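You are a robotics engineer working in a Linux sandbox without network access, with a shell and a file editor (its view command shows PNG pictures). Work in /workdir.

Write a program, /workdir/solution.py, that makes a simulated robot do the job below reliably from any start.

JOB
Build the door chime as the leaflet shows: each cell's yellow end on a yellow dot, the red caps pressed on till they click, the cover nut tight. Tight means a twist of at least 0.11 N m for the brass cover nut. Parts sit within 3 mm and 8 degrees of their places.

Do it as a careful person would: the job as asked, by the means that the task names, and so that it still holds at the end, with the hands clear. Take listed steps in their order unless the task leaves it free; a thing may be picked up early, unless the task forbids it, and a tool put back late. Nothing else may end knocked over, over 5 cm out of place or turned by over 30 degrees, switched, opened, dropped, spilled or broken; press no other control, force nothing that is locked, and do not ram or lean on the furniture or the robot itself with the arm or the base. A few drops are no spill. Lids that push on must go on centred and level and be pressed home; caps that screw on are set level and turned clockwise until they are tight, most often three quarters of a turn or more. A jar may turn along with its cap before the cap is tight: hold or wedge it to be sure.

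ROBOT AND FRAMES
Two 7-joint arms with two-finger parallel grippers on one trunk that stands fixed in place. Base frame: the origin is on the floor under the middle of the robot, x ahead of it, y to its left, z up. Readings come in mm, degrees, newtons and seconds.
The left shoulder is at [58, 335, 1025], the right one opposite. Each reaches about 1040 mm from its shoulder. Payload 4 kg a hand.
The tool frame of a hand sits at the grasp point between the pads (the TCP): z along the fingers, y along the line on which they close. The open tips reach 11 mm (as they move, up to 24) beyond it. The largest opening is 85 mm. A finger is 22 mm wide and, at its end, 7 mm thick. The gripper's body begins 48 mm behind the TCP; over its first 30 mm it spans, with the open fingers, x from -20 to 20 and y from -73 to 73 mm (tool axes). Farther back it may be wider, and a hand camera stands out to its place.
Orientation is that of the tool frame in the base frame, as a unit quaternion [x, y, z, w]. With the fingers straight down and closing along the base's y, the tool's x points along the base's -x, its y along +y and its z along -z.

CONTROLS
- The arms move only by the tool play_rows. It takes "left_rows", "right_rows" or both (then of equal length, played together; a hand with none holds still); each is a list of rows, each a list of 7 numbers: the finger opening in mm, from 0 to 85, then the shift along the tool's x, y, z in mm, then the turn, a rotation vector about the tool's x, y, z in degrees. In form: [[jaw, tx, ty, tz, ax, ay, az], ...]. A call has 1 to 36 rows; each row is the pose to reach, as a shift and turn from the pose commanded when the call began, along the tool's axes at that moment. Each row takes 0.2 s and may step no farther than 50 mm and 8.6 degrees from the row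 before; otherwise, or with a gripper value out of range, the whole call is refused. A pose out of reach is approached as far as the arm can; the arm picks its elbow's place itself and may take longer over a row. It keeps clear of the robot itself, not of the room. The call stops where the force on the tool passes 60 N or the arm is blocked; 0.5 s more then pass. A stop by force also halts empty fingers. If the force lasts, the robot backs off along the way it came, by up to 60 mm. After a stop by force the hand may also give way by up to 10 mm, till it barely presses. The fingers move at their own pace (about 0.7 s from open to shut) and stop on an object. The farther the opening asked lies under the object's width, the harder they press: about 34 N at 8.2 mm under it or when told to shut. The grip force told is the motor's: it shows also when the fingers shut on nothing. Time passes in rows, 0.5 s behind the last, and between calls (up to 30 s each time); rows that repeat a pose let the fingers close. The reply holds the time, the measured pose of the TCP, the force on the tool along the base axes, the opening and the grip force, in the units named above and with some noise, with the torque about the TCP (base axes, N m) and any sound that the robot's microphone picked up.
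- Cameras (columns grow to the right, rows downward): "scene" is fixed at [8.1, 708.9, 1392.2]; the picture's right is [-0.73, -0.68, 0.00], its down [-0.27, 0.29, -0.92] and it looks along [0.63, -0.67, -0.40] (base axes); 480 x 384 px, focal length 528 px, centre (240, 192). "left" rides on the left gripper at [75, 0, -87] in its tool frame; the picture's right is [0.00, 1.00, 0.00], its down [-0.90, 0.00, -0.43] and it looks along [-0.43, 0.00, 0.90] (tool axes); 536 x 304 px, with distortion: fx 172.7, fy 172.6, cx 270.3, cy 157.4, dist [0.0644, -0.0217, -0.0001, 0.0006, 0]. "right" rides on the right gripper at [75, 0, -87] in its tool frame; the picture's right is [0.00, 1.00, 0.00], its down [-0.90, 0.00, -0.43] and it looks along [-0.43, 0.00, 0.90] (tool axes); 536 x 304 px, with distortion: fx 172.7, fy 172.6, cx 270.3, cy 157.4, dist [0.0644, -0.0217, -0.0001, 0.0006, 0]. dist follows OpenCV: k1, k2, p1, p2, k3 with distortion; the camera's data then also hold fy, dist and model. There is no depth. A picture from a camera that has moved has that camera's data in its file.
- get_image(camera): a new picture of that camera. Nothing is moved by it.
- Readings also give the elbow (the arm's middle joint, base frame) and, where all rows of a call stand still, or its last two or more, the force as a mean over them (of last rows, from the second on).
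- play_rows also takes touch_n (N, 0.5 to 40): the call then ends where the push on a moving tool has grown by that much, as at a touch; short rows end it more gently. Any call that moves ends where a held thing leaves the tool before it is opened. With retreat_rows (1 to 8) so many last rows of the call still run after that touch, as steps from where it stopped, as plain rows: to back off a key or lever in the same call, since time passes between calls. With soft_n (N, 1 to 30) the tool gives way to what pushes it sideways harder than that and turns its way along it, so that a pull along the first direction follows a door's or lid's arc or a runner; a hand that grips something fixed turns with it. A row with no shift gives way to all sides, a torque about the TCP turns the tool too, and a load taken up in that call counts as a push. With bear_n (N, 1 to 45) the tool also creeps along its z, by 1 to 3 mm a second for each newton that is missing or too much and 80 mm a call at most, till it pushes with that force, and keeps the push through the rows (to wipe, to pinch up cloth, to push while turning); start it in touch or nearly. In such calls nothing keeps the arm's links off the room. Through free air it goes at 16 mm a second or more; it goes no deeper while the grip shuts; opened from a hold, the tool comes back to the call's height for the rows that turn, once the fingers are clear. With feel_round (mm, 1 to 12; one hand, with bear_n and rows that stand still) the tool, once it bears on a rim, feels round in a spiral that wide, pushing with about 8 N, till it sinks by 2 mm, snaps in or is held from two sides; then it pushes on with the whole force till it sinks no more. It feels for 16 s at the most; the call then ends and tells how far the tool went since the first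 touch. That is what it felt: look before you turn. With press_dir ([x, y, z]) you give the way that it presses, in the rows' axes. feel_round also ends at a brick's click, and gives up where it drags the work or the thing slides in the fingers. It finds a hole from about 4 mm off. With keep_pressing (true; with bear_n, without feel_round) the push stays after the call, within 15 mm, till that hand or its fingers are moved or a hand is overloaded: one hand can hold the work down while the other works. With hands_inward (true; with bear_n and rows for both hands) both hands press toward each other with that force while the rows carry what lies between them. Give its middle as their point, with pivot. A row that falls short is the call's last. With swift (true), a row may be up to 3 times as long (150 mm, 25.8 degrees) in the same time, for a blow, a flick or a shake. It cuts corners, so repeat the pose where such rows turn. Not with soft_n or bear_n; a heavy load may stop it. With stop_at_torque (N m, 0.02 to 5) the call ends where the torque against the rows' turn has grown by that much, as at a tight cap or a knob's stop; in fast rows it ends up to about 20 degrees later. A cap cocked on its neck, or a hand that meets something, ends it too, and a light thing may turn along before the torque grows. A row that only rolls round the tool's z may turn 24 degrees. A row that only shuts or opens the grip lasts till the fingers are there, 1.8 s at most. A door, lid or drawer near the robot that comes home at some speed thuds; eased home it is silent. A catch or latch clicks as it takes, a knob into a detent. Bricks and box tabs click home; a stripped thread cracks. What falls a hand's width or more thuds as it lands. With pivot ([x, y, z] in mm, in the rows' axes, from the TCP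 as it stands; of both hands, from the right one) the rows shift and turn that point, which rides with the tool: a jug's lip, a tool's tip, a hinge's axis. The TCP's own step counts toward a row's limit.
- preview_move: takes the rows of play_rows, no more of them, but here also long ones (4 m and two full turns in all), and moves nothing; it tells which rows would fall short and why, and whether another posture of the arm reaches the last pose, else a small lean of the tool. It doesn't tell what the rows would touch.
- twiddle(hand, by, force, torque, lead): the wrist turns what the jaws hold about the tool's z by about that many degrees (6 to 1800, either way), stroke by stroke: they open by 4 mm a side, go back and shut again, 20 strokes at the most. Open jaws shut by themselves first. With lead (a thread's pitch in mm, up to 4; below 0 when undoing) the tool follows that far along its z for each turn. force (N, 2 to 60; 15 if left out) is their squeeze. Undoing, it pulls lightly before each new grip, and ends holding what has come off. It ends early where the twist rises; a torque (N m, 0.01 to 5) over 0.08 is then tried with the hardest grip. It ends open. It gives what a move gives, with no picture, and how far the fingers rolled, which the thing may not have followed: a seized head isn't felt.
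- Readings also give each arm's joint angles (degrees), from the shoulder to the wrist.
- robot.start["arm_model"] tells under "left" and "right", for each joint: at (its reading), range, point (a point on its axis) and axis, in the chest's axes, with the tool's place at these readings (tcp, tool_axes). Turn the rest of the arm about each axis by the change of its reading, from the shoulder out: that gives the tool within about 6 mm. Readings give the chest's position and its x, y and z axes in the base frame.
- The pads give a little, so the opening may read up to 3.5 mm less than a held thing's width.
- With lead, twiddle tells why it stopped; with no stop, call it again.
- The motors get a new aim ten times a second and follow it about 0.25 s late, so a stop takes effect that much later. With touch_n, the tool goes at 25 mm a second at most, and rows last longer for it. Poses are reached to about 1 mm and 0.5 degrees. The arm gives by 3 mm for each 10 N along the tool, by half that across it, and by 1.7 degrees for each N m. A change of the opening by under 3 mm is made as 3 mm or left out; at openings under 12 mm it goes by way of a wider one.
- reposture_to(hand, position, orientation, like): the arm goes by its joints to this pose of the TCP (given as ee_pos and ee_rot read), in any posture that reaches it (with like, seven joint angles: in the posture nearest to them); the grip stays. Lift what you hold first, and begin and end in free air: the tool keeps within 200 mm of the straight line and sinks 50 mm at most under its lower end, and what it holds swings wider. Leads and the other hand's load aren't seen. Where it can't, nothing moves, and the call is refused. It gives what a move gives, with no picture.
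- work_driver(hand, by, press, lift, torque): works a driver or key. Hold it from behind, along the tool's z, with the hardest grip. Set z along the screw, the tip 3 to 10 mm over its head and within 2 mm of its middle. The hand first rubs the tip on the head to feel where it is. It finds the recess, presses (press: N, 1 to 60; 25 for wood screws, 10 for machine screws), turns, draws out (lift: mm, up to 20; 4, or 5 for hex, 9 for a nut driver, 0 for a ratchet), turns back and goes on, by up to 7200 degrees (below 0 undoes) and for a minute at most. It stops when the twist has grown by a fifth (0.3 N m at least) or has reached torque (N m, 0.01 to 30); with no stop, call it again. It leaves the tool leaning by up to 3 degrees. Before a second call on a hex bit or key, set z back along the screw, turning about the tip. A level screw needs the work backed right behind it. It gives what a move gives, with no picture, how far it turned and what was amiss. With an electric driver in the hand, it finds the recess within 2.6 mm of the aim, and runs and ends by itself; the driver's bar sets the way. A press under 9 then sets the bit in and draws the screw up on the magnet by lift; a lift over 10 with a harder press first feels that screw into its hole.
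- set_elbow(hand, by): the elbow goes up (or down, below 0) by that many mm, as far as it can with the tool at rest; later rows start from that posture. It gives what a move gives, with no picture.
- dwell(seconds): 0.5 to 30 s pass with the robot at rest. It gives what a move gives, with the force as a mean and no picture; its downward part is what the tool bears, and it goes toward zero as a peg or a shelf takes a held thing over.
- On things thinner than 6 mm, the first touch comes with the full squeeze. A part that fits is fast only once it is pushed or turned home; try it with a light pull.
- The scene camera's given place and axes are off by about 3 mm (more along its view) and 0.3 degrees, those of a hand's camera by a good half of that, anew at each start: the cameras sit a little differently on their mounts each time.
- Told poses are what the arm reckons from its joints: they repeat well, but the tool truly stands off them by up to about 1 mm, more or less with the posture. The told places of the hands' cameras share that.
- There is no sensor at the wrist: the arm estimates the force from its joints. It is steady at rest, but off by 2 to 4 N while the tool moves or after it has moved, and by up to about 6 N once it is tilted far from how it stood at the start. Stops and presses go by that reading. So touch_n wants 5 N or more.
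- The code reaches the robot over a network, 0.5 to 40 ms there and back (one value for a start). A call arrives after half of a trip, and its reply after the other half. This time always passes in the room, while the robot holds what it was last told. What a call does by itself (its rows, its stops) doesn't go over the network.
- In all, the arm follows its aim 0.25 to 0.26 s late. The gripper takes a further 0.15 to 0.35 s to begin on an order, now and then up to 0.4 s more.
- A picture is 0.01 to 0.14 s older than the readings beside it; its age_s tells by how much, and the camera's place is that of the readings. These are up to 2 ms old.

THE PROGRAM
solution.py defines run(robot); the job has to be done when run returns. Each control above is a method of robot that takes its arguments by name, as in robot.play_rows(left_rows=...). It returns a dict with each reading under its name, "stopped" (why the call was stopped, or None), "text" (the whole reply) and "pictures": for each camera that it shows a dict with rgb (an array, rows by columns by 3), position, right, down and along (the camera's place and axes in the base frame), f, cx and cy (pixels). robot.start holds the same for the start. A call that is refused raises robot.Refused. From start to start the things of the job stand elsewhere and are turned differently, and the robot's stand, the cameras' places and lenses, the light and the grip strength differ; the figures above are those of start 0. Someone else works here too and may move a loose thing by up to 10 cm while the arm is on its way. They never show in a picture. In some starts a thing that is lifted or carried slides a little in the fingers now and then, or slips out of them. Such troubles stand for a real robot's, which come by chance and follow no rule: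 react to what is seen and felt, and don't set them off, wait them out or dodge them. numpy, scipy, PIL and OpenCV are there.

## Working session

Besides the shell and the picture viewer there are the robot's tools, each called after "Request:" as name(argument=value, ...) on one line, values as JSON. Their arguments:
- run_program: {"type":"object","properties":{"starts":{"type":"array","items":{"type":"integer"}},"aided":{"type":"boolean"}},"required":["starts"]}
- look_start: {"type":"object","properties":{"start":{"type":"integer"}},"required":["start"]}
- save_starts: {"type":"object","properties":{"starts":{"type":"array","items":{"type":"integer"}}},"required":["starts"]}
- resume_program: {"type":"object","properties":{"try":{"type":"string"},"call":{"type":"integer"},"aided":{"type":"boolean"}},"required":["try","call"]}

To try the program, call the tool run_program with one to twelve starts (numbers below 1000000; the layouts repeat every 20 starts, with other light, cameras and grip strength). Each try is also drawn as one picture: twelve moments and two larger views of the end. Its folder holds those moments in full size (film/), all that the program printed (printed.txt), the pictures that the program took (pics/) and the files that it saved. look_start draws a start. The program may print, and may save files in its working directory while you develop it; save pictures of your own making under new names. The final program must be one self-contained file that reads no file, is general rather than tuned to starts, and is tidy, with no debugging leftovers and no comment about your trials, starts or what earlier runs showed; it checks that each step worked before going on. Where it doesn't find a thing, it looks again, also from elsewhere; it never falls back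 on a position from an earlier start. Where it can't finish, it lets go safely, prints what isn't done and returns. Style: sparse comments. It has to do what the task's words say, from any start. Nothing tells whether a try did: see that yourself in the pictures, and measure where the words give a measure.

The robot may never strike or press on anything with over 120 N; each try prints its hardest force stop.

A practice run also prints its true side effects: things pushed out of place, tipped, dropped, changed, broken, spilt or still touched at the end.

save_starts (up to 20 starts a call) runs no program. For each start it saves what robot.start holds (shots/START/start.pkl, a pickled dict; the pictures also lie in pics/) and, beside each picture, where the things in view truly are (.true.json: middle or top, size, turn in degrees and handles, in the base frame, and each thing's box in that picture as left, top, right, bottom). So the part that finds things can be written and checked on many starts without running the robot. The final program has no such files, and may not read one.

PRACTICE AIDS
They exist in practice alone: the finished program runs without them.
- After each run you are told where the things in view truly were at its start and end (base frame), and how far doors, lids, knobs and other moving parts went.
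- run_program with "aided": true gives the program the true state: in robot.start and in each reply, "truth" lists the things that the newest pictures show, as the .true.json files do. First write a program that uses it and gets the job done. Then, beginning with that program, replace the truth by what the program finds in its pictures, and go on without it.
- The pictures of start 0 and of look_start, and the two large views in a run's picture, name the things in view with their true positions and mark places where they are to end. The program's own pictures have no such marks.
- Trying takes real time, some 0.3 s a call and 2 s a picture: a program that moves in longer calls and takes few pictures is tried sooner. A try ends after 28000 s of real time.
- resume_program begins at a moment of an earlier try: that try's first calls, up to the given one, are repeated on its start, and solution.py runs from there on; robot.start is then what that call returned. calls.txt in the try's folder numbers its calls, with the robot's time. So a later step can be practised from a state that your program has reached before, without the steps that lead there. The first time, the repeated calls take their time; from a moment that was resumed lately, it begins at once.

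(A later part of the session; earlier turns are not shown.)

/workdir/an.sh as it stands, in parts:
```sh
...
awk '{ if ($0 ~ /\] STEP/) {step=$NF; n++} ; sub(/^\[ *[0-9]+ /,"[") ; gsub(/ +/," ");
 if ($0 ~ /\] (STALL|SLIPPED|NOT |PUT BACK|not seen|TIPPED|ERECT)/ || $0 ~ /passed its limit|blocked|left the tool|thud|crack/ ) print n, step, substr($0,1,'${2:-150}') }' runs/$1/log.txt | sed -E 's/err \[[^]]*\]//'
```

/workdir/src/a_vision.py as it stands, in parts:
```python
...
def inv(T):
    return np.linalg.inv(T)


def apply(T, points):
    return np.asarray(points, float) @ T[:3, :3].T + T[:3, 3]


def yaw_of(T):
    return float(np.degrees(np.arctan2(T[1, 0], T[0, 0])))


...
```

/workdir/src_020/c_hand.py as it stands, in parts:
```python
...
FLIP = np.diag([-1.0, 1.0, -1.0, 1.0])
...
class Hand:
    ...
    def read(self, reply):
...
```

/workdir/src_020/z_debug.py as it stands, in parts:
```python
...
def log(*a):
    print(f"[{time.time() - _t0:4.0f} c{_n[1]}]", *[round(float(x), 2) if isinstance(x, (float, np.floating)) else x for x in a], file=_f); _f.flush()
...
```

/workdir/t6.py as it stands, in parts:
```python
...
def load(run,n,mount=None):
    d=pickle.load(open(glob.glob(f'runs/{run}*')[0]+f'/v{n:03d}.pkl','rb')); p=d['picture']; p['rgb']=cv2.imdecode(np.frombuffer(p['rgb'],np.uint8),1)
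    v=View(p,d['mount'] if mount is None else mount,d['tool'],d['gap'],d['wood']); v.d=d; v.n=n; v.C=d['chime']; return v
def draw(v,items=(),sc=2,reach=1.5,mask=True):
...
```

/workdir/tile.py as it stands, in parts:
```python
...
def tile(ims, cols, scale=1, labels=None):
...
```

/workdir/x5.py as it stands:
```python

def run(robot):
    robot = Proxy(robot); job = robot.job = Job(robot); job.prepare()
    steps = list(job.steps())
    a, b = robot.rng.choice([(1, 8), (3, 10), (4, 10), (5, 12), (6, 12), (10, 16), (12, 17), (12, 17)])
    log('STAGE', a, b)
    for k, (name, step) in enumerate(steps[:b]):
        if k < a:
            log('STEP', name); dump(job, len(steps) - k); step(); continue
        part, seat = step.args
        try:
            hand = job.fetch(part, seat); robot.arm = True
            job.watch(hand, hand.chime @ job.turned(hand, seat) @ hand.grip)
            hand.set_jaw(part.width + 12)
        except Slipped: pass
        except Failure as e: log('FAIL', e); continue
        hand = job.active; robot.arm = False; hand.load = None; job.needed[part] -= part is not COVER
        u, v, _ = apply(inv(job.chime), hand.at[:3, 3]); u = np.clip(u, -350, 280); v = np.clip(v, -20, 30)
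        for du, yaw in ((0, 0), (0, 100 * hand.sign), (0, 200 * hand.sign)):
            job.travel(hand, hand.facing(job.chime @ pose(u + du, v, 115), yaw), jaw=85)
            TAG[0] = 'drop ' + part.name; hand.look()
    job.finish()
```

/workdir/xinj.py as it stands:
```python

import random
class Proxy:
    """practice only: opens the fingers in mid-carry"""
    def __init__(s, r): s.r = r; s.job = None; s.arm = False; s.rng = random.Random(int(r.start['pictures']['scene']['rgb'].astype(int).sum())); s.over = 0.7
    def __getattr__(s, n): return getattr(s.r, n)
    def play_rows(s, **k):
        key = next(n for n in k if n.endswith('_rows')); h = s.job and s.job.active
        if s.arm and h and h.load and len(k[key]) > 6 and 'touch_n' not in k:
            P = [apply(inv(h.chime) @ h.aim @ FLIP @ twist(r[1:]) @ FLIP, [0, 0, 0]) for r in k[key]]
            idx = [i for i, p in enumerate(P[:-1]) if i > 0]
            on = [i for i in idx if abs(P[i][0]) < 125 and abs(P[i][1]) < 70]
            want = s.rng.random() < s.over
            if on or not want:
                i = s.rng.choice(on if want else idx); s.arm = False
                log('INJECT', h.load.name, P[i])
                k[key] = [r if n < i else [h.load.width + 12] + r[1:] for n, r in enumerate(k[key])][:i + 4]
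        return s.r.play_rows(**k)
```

Request:
run_program(starts=[1,2,3,4,5,8,9,11], aided=true)

```text
start 1: the program ran to its end; ended at 555 s after 343 calls; force stops 0; side effects: none; picture: runs/021_start1/film.png
truly, at the start (base frame, mm): rubber grommet middle [442.0, 126.0, 910.0], turned -56.0 degrees; green chime cell middle [519.0, 209.0, 917.0], turned -91.0 degrees; rubber grommet middle [368.0, 5.0, 910.0], turned -29.0 degrees; green chime cell middle [518.0, 164.0, 917.0], turned -91.0 degrees; rubber grommet middle [386.0, 97.0, 910.0], turned 101.0 degrees; green chime cell middle [518.0, 119.0, 917.0], turned -91.0 degrees; rubber grommet middle [379.0, 158.0, 910.0], turned 21.0 degrees; green chime cell middle [517.0, 74.0, 917.0], turned -91.0 degrees; long tone bar middle [496.0, -344.0, 919.0], turned -94.0 degrees; short tone bar middle [445.0, -341.0, 919.0], turned -94.0 degrees; blue cell clamp middle [397.0, -338.0, 921.0], turned -94.0 degrees; striker coil middle [560.0, -252.0, 920.0], turned 41.0 degrees; brown chime cover middle [683.0, -333.0, 930.0], turned -89.0 degrees; red push cap middle [384.0, -31.0, 911.0], turned -37.0 degrees; red push cap middle [486.0, 273.0, 911.0], turned -145.0 degrees; red push cap middle [457.0, 77.0, 911.0], turned -60.0 degrees
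truly, at the end (base frame, mm): rubber grommet middle [518.0, -133.0, 924.0], turned -64.0 degrees; green chime cell middle [473.0, -90.0, 923.0], turned 91.0 degrees; rubber grommet middle [517.0, -21.0, 924.0], turned -25.0 degrees; green chime cell middle [473.0, -34.0, 923.0], turned 90.0 degrees; green chime cell middle [472.0, -6.0, 923.0], turned -89.0 degrees; green chime cell middle [472.0, -62.0, 923.0], turned -89.0 degrees; long tone bar middle [501.0, -72.0, 932.0], turned -92.0 degrees; short tone bar middle [436.0, -98.0, 923.0], turned -90.0 degrees; blue cell clamp middle [472.0, -48.0, 935.0], turned -89.0 degrees; striker coil middle [474.0, -168.0, 928.0], turned 91.0 degrees; brown chime cover middle [683.0, -333.0, 930.0], turned -89.0 degrees; red push cap middle [518.0, -81.0, 919.0], turned -24.0 degrees; red push cap middle [484.0, 252.0, 912.0], turned -126.0 degrees; red push cap middle [475.0, 52.0, 912.0], turned 48.0 degrees; red push cap middle [559.0, -58.0, 911.0], turned -14.0 degrees; brass cover nut middle [448.0, -459.0, 912.0], turned 37.0 degrees

start 2: the program ran to its end; ended at 424 s after 256 calls; force stops 0; side effects: none; picture: runs/021_start2/film.png
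truly, at the start (base frame, mm): rubber grommet middle [408.0, 123.0, 910.0], turned 49.0 degrees; green chime cell middle [476.0, 204.0, 917.0], turned -80.0 degrees; rubber grommet middle [441.0, 258.0, 910.0], turned 112.0 degrees; green chime cell middle [484.0, 159.0, 917.0], turned -80.0 degrees; rubber grommet middle [367.0, -54.0, 910.0], turned -108.0 degrees; green chime cell middle [492.0, 115.0, 917.0], turned -80.0 degrees; rubber grommet middle [384.0, -174.0, 910.0], turned -119.0 degrees; green chime cell middle [500.0, 71.0, 917.0], turned -80.0 degrees; long tone bar middle [517.0, -323.0, 919.0], turned -85.0 degrees; short tone bar middle [466.0, -327.0, 919.0], turned -85.0 degrees; blue cell clamp middle [418.0, -331.0, 921.0], turned -85.0 degrees; striker coil middle [569.0, -354.0, 920.0], turned -4.0 degrees; brown chime cover middle [676.0, -343.0, 930.0], turned -84.0 degrees; red push cap middle [574.0, 292.0, 911.0], turned -98.0 degrees; red push cap middle [387.0, 39.0, 911.0], turned -4.0 degrees; red push cap middle [409.0, 160.0, 911.0], turned 31.0 degrees
truly, at the end (base frame, mm): rubber grommet middle [520.0, 12.0, 919.0], turned 122.0 degrees; green chime cell middle [475.0, -96.0, 923.0], turned 90.0 degrees; rubber grommet middle [512.0, -63.0, 918.0], turned 113.0 degrees; green chime cell middle [474.0, -67.0, 923.0], turned -90.0 degrees; rubber grommet middle [520.0, -86.0, 918.0], turned -129.0 degrees; green chime cell middle [474.0, -12.0, 924.0], turned -90.0 degrees; rubber grommet middle [453.0, -125.0, 918.0], turned -125.0 degrees; green chime cell middle [474.0, -39.0, 923.0], turned 90.0 degrees; long tone bar middle [498.0, -208.0, 922.0], turned -90.0 degrees; short tone bar middle [473.0, -119.0, 961.0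], turned -91.0 degrees; blue cell clamp middle [473.0, -53.0, 935.0], turned -90.0 degrees; striker coil middle [550.0, -161.0, 924.0], turned -174.0 degrees; brown chime cover middle [676.0, -343.0, 930.0], turned -84.0 degrees; red push cap middle [574.0, 292.0, 911.0], turned -98.0 degrees; red push cap middle [387.0, 39.0, 911.0], turned -4.0 degrees; red push cap middle [409.0, 160.0, 911.0], turned 31.0 degrees

start 3: the program ran to its end; ended at 383 s after 222 calls; force stops 0; side effects: none; picture: runs/021_start3/film.png
truly, at the start (base frame, mm): rubber grommet middle [369.0, 26.0, 910.0], turned -118.0 degrees; green chime cell middle [526.0, 217.0, 917.0], turned -90.0 degrees; rubber grommet middle [442.0, 216.0, 910.0], turned -164.0 degrees; green chime cell middle [526.0, 172.0, 917.0], turned -90.0 degrees; rubber grommet middle [484.0, 272.0, 910.0], turned -141.0 degrees; green chime cell middle [526.0, 127.0, 917.0], turned -90.0 degrees; rubber grommet middle [384.0, 75.0, 910.0], turned -35.0 degrees; green chime cell middle [526.0, 82.0, 917.0], turned -90.0 degrees; long tone bar middle [489.0, -328.0, 919.0], turned -97.0 degrees; short tone bar middle [438.0, -322.0, 919.0], turned -97.0 degrees; blue cell clamp middle [390.0, -317.0, 921.0], turned -97.0 degrees; striker coil middle [559.0, -274.0, 920.0], turned 98.0 degrees; brown chime cover middle [674.0, -335.0, 930.0], turned -89.0 degrees; red push cap middle [415.0, 154.0, 911.0], turned 124.0 degrees; red push cap middle [382.0, 144.0, 911.0], turned 11.0 degrees; red push cap middle [427.0, 69.0, 911.0], turned -139.0 degrees
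truly, at the end (base frame, mm): rubber grommet middle [468.0, -54.0, 922.0], turned 90.0 degrees; green chime cell middle [474.0, -41.0, 923.0], turned 90.0 degrees; rubber grommet middle [507.0, -59.0, 918.0], turned -160.0 degrees; green chime cell middle [449.0, 49.0, 917.0], turned -124.0 degrees; rubber grommet middle [504.0, 22.0, 918.0], turned -156.0 degrees; green chime cell middle [472.0, -69.0, 923.0], turned -90.0 degrees; rubber grommet middle [558.0, -31.0, 911.0], turned 132.0 degrees; green chime cell middle [474.0, -13.0, 923.0], turned -90.0 degrees; long tone bar middle [489.0, -328.0, 919.0], turned -97.0 degrees; short tone bar middle [438.0, -322.0, 919.0], turned -97.0 degrees; blue cell clamp middle [447.0, -155.0, 925.0], turned -96.0 degrees; striker coil middle [518.0, -99.0, 935.0], turned 94.0 degrees; brown chime cover middle [674.0, -335.0, 930.0], turned -89.0 degrees; red push cap middle [415.0, 154.0, 911.0], turned 124.0 degrees; red push cap middle [382.0, 144.0, 911.0], turned 11.0 degrees; red push cap middle [406.0, 110.0, 911.0], turned -153.0 degrees

start 4: the program ran to its end; ended at 548 s after 344 calls; force stops 0; side effects: none; picture: runs/021_start4/film.png
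truly, at the start (base frame, mm): rubber grommet middle [389.0, 36.0, 910.0], turned -134.0 degrees; green chime cell middle [499.0, 176.0, 917.0], turned -82.0 degrees; rubber grommet middle [383.0, -75.0, 910.0], turned 28.0 degrees; green chime cell middle [505.0, 131.0, 917.0], turned -82.0 degrees; rubber grommet middle [434.0, 68.0, 910.0], turned 109.0 degrees; green chime cell middle [512.0, 87.0, 917.0], turned -82.0 degrees; rubber grommet middle [433.0, 18.0, 910.0], turned -75.0 degrees; green chime cell middle [518.0, 42.0, 917.0], turned -82.0 degrees; long tone bar middle [506.0, -388.0, 919.0], turned -103.0 degrees; short tone bar middle [456.0, -376.0, 919.0], turned -103.0 degrees; blue cell clamp middle [409.0, -365.0, 921.0], turned -103.0 degrees; striker coil middle [580.0, -357.0, 920.0], turned -3.0 degrees; brown chime cover middle [685.0, -389.0, 930.0], turned -89.0 degrees; red push cap middle [403.0, 151.0, 911.0], turned 163.0 degrees; red push cap middle [547.0, 230.0, 911.0], turned 142.0 degrees; red push cap middle [411.0, 220.0, 911.0], turned -17.0 degrees
truly, at the end (base frame, mm): rubber grommet middle [431.0, -173.0, 924.0], turned -134.0 degrees; green chime cell middle [476.0, -61.0, 923.0], turned -90.0 degrees; rubber grommet middle [520.0, -189.0, 924.0], turned 22.0 degrees; green chime cell middle [476.0, -89.0, 923.0], turned 90.0 degrees; rubber grommet middle [430.0, -93.0, 924.0], turned 112.0 degrees; green chime cell middle [475.0, -117.0, 923.0], turned -89.0 degrees; rubber grommet middle [520.0, -77.0, 924.0], turned -89.0 degrees; green chime cell middle [476.0, -144.0, 923.0], turned 90.0 degrees; long tone bar middle [461.0, -124.0, 943.0], turned -88.0 degrees; short tone bar middle [420.0, -310.0,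 919.0], turned -80.0 degrees; blue cell clamp middle [476.0, -103.0, 935.0], turned -90.0 degrees; striker coil middle [475.0, -223.0, 929.0], turned 91.0 degrees; brown chime cover middle [685.0, -389.0, 930.0], turned -89.0 degrees; red push cap middle [500.0, -184.0, 919.0], turned 180.0 degrees; red push cap middle [515.0, -118.0, 919.0], turned 154.0 degrees; red push cap middle [508.0, -131.0, 920.0], turned 63.0 degrees

start 5: the program ran to its end; ended at 307 s after 170 calls; force stops 0; side effects: none; picture: runs/021_start5/film.png
truly, at the start (base frame, mm): rubber grommet middle [371.0, 249.0, 910.0], turned -113.0 degrees; green chime cell middle [476.0, 217.0, 917.0], turned -90.0 degrees; rubber grommet middle [328.0, -148.0, 910.0], turned 48.0 degrees; green chime cell middle [476.0, 172.0, 917.0], turned -90.0 degrees; rubber grommet middle [397.0, 79.0, 910.0], turned -170.0 degrees; green chime cell middle [476.0, 127.0, 917.0], turned -90.0 degrees; rubber grommet middle [343.0, 62.0, 910.0], turned 178.0 degrees; green chime cell middle [476.0, 82.0, 917.0], turned -90.0 degrees; long tone bar middle [452.0, -333.0, 919.0], turned -85.0 degrees; short tone bar middle [401.0, -338.0, 919.0], turned -85.0 degrees; blue cell clamp middle [353.0, -342.0, 921.0], turned -85.0 degrees; striker coil middle [515.0, -272.0, 920.0], turned -167.0 degrees; brown chime cover middle [633.0, -325.0, 930.0], turned -90.0 degrees; red push cap middle [379.0, 185.0, 911.0], turned 94.0 degrees; red push cap middle [337.0, 278.0, 911.0], turned 169.0 degrees; red push cap middle [327.0, -224.0, 911.0], turned 5.0 degrees
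truly, at the end (base frame, mm): rubber grommet middle [371.0, 249.0, 910.0], turned -113.0 degrees; green chime cell middle [467.0, 12.0, 920.0], turned 55.0 degrees; rubber grommet middle [328.0, -148.0, 910.0], turned 48.0 degrees; green chime cell middle [433.0, 63.0, 912.0], turned -152.0 degrees; rubber grommet middle [458.0, -64.0, 919.0], turned -71.0 degrees; green chime cell middle [422.0, -14.0, 923.0], turned -90.0 degrees; rubber grommet middle [383.0, 5.0, 919.0], turned -119.0 degrees; green chime cell middle [431.0, 29.0, 920.0], turned 25.0 degrees; long tone bar middle [452.0, -333.0, 919.0], turned -85.0 degrees; short tone bar middle [401.0, -338.0, 919.0], turned -85.0 degrees; blue cell clamp middle [360.0, -314.0, 921.0], turned -85.0 degrees; striker coil middle [467.0, -85.0, 935.0], turned -89.0 degrees; brown chime cover middle [633.0, -325.0, 930.0], turned -90.0 degrees; red push cap middle [379.0, 185.0, 911.0], turned 94.0 degrees; red push cap middle [337.0, 278.0, 911.0], turned 169.0 degrees; red push cap middle [327.0, -224.0, 911.0], turned 5.0 degrees
truly, parts that move: guide book drawer slides from 0 (shut) to 275 (open) mm: 0 at the start, 0 to 0 on the way, 0 at the end

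start 8: the program ran to its end; ended at 590 s after 376 calls; force stops 0; side effects: none; picture: runs/021_start8/film.png
truly, at the start (base frame, mm): rubber grommet middle [416.0, 278.0, 910.0], turned -44.0 degrees; green chime cell middle [576.0, 267.0, 917.0], turned -90.0 degrees; rubber grommet middle [432.0, -23.0, 910.0], turned -25.0 degrees; green chime cell middle [576.0, 222.0, 917.0], turned -90.0 degrees; rubber grommet middle [515.0, 336.0, 910.0], turned 2.0 degrees; green chime cell middle [576.0, 177.0, 917.0], turned -90.0 degrees; rubber grommet middle [439.0, 121.0, 910.0], turned -169.0 degrees; green chime cell middle [576.0, 132.0, 917.0], turned -90.0 degrees; long tone bar middle [564.0, -299.0, 919.0], turned -90.0 degrees; short tone bar middle [513.0, -299.0, 919.0], turned -90.0 degrees; blue cell clamp middle [465.0, -300.0, 921.0], turned -90.0 degrees; striker coil middle [623.0, -256.0, 920.0], turned 143.0 degrees; brown chime cover middle [734.0, -271.0, 930.0], turned -90.0 degrees; red push cap middle [509.0, 171.0, 911.0], turned 37.0 degrees; red push cap middle [484.0, 335.0, 911.0], turned 19.0 degrees; red push cap middle [431.0, 89.0, 911.0], turned 102.0 degrees
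truly, at the end (base frame, mm):

start 9: the program ran to its end; ended at 451 s after 261 calls; force stops 0; side effects: none; picture: runs/021_start9/film.png
truly, at the start (base frame, mm): rubber grommet middle [413.0, 91.0, 910.0], turned 77.0 degrees; green chime cell middle [471.0, 156.0, 917.0], turned -86.0 degrees; rubber grommet middle [379.0, 84.0, 910.0], turned -112.0 degrees; green chime cell middle [475.0, 111.0, 917.0], turned -86.0 degrees; rubber grommet middle [333.0, -93.0, 910.0], turned 102.0 degrees; green chime cell middle [478.0, 66.0, 917.0], turned -86.0 degrees; rubber grommet middle [415.0, 29.0, 910.0], turned 12.0 degrees; green chime cell middle [481.0, 22.0, 917.0], turned -86.0 degrees; long tone bar middle [443.0, -389.0, 919.0], turned -92.0 degrees; short tone bar middle [392.0, -387.0, 919.0], turned -92.0 degrees; blue cell clamp middle [344.0, -386.0, 921.0], turned -92.0 degrees; striker coil middle [506.0, -311.0, 920.0], turned 74.0 degrees; brown chime cover middle [637.0, -378.0, 930.0], turned -91.0 degrees; red push cap middle [398.0, 240.0, 911.0], turned 3.0 degrees; red push cap middle [310.0, 13.0, 911.0], turned 106.0 degrees; red push cap middle [368.0, 177.0, 911.0], turned -160.0 degrees
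truly, at the end (base frame, mm): rubber grommet middle [461.0, -117.0, 918.0], turned 65.0 degrees; green chime cell middle [423.0, -61.0, 923.0], turned -90.0 degrees; rubber grommet middle [455.0, -100.0, 918.0], turned 123.0 degrees; green chime cell middle [423.0, -89.0, 923.0], turned 90.0 degrees; rubber grommet middle [390.0, -101.0, 921.0], turned -55.0 degrees; green chime cell middle [423.0, -144.0, 923.0], turned 90.0 degrees; rubber grommet middle [432.0, -41.0, 919.0], turned 45.0 degrees; green chime cell middle [422.0, -117.0, 923.0], turned -89.0 degrees; long tone bar middle [454.0, -156.0, 928.0], turned -89.0 degrees; short tone bar middle [410.0, -213.0, 923.0], turned -72.0 degrees; blue cell clamp middle [422.0, -103.0, 935.0], turned -90.0 degrees; striker coil middle [463.0, -281.0, 919.0], turned 33.0 degrees; brown chime cover middle [637.0, -378.0, 930.0], turned -91.0 degrees; red push cap middle [310.0, 13.0, 911.0], turned 106.0 degrees; red push cap middle [372.0, 15.0, 911.0], turned -43.0 degrees; brass cover nut middle [506.0, -407.0, 912.0], turned 144.0 degrees

start 11: the program ran to its end; ended at 437 s after 261 calls; force stops 0; side effects: none; picture: runs/021_start11/film.png
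truly, at the start (base frame, mm): rubber grommet middle [451.0, 228.0, 910.0], turned 153.0 degrees; green chime cell middle [521.0, 253.0, 917.0], turned -89.0 degrees; rubber grommet middle [467.0, 68.0, 910.0], turned -175.0 degrees; green chime cell middle [522.0, 208.0, 917.0], turned -89.0 degrees; rubber grommet middle [432.0, 148.0, 910.0], turned -123.0 degrees; green chime cell middle [523.0, 163.0, 917.0], turned -89.0 degrees; rubber grommet middle [396.0, 115.0, 910.0], turned -51.0 degrees; green chime cell middle [524.0, 118.0, 917.0], turned -89.0 degrees; long tone bar middle [487.0, -347.0, 919.0], turned -95.0 degrees; short tone bar middle [437.0, -342.0, 919.0], turned -95.0 degrees; blue cell clamp middle [389.0, -338.0, 921.0], turned -95.0 degrees; striker coil middle [570.0, -272.0, 920.0], turned -123.0 degrees; brown chime cover middle [684.0, -337.0, 930.0], turned -89.0 degrees; red push cap middle [423.0, 64.0, 911.0], turned 159.0 degrees; red push cap middle [372.0, 271.0, 911.0], turned -27.0 degrees; red push cap middle [357.0, 22.0, 911.0], turned -86.0 degrees
truly, at the end (base frame, mm): rubber grommet middle [489.0, 32.0, 918.0], turned 170.0 degrees; green chime cell middle [475.0, -38.0, 923.0], turned 90.0 degrees; rubber grommet middle [473.0, 62.0, 911.0], turned -147.0 degrees; green chime cell middle [475.0, -10.0, 923.0], turned -90.0 degrees; rubber grommet middle [513.0, -88.0, 918.0], turned -109.0 degrees; green chime cell middle [474.0, -66.0, 923.0], turned -90.0 degrees; rubber grommet middle [458.0, 144.0, 911.0], turned 179.0 degrees; green chime cell middle [475.0, -94.0, 923.0], turned 90.0 degrees; long tone bar middle [476.0, -83.0, 947.0], turned -91.0 degrees; short tone bar middle [474.0, -82.0, 958.0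], turned -91.0 degrees; blue cell clamp middle [475.0, -52.0, 936.0], turned -90.0 degrees; striker coil middle [475.0, -172.0, 928.0], turned -90.0 degrees; brown chime cover middle [684.0, -337.0, 930.0], turned -89.0 degrees; red push cap middle [423.0, 64.0, 911.0], turned 159.0 degrees; red push cap middle [372.0, 271.0, 911.0], turned -27.0 degrees; red push cap middle [357.0, 22.0, 911.0], turned -86.0 degrees
```

```bash
cd /workdir
for s in 1 2 3 4 5 8 9 11; do grep -hE "STAGE|INJECT|FAIL" runs/021_start$s/log.txt | sed -E 's/^\[[^]]*\] //; s/ +/ /g; s/INJECT //; s/\.[0-9]*//g' | tr '\n' ';'; echo; done; cat > t23.py <<'E'
from t9 import *
import re,sys
ims=[];lab=[]
for s in (1,2,3,4,5,8,9,11):
  run=f'021_start{s}'
  ns=[int(m) for m in re.findall(r'view (\d+) \w+ drop',open(f'runs/{run}/log.txt').read())]
  V=[load(run,n) for n in ns[-9:]]
  V=[v for v in V if abs(yaw_of(v.tool@FLIP))<50]
  v=min(V[::-1],key=lambda v: abs(apply(inv(v.C),v.tool[:3,3])[0])>90)
  ims.append(draw(v,[],1.6,mask=False)[110:480,170:690]); lab.append(f'{s} {v.n}')
cv2.imwrite('mine/o.png',tile([np.ascontiguousarray(i) for i in ims],3,1.0,lab))
E
python3 t23.py
```

```text
STAGE 10 16;long bar [29 2 99];short bar [29 -3 99];cap [-77 12 98];cap [ 0 40 100];cap [ 0 40 100];cap [-350 18 98];
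STAGE 5 12;coil [ 89 40 112 ];grommet [ 54 -38 98];grommet [ -0 40 100];grommet [-77 0 98];grommet [-31 33 99];long bar [119 21 98 ];short bar [30 -1 99 ];
STAGE 3 10;cell [-78 -15 99];clamp [ 86 -31 99];coil [ 31 40 112];grommet [-37 -8 99 ];grommet [ -0 40 100];grommet [-30 32 99];grommet [-119 29 99];
STAGE 10 16;long bar [ 0 -0 100];short bar [151 -12 97];cap [ 0 40 100];cap [ 0 40 100];cap [-30 40 99];cap [ 0 40 100];
STAGE 1 8;cell [-111 -3 99];cell [-120 41 99];cell [-87 3 99];clamp [228 -62 98];coil [ 0 40 112];grommet [-57 16 99];grommet [-97 -39 98 ];
STAGE 12 17;cap [-20 17 99];cap [-203 -14 98];cap [-213 -6 98];cap [-45 40 100 ];cover [235 123 138];
STAGE 5 12;coil [118 42 111];grommet [-107 8 98];grommet [-24 -37 98];grommet [-27 33 99];grommet [-27 29 99 ];long bar [29 1 99];short bar [ 84 -10 98];
STAGE 6 12;grommet [-151 -6 97];grommet [-148 -47 98];grommet [-124 15 98];grommet [ -0 40 100];long bar [ -0 0 100];short bar [ 0 -0 100];Traceback (most recent call last):
  File "/workdir/t23.py", line 7, in <module>
    V=[load(run,n) for n in ns[-9:]]
       ~~~~^^^^^^^
  File "/workdir/t6.py", line 7, in load
    d=pickle.load(open(glob.glob(f'runs/{run}*')[0]+f'/v{n:03d}.pkl','rb')); p=d['picture']; p['rgb']=cv2.imdecode(np.frombuffer(p['rgb'],np.uint8),1)
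                  ~~~~^^^^^^^^^^^^^^^^^^^^^^^^^^^^^^^^^^^^^^^^^^^^^^^^^^^^
FileNotFoundError: [Errno 2] No such file or directory: 'runs/021_start11/v056.pkl'
```

View /workdir/mine/o.png

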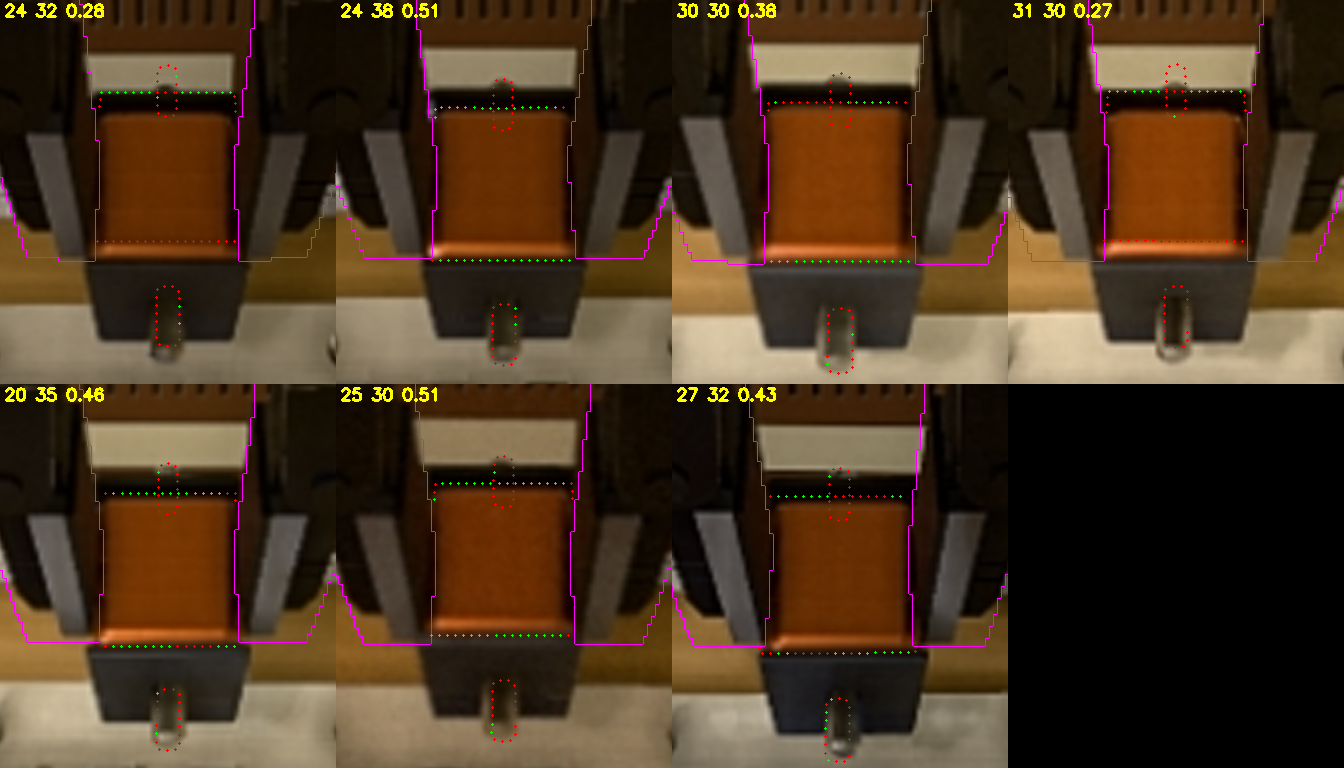

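```bash
cd /workdir && ls && cat build.sh && wc -l src/*.py
```

```text
__pycache__
an.sh
build.sh
col.py
ed.py
geo.py
lay.py
leaf.py
lib0.py
met1.py
met2.py
met3.py
met4.py
met5.py
mine
pics
res.sh
runs
shots
sm.sh
solution.py
src
src_008
src_010
src_011
src_017
src_020
start0
t1.py
t10.py
t11.py
t12.py
t13.py
t14.py
t15.py
t16.py
t17.py
t18.py
t19.py
t2.py
t20.py
t21.py
t22.py
t23.py
t3.py
t4.py
t5.py
t6.py
t7.py
t8.py
t9.py
tile.py
v.py
x1.py
x2.py
x3.py
x4.py
x5.py
xinj.py
xp.py
xs.py
#!/bin/bash
# ./build.sh [final] [extra.py]
cd /workdir
if [ "$1" = final ]; then cat src/a_*.py src/b_*.py src/c_*.py src/d_*.py | grep -v '#D$' | sed -E 's/^    (.*)  #F$/\1/' > solution.py
else cat src/a_*.py src/b_*.py src/c_*.py src/d_*.py src/z_debug.py $@ > solution.py; fi
python3 -m py_compile solution.py && wc -l solution.py
  276 src/a_vision.py
  175 src/b_parts.py
  170 src/c_hand.py
  610 src/d_job.py
   47 src/z_debug.py
 1278 total
```

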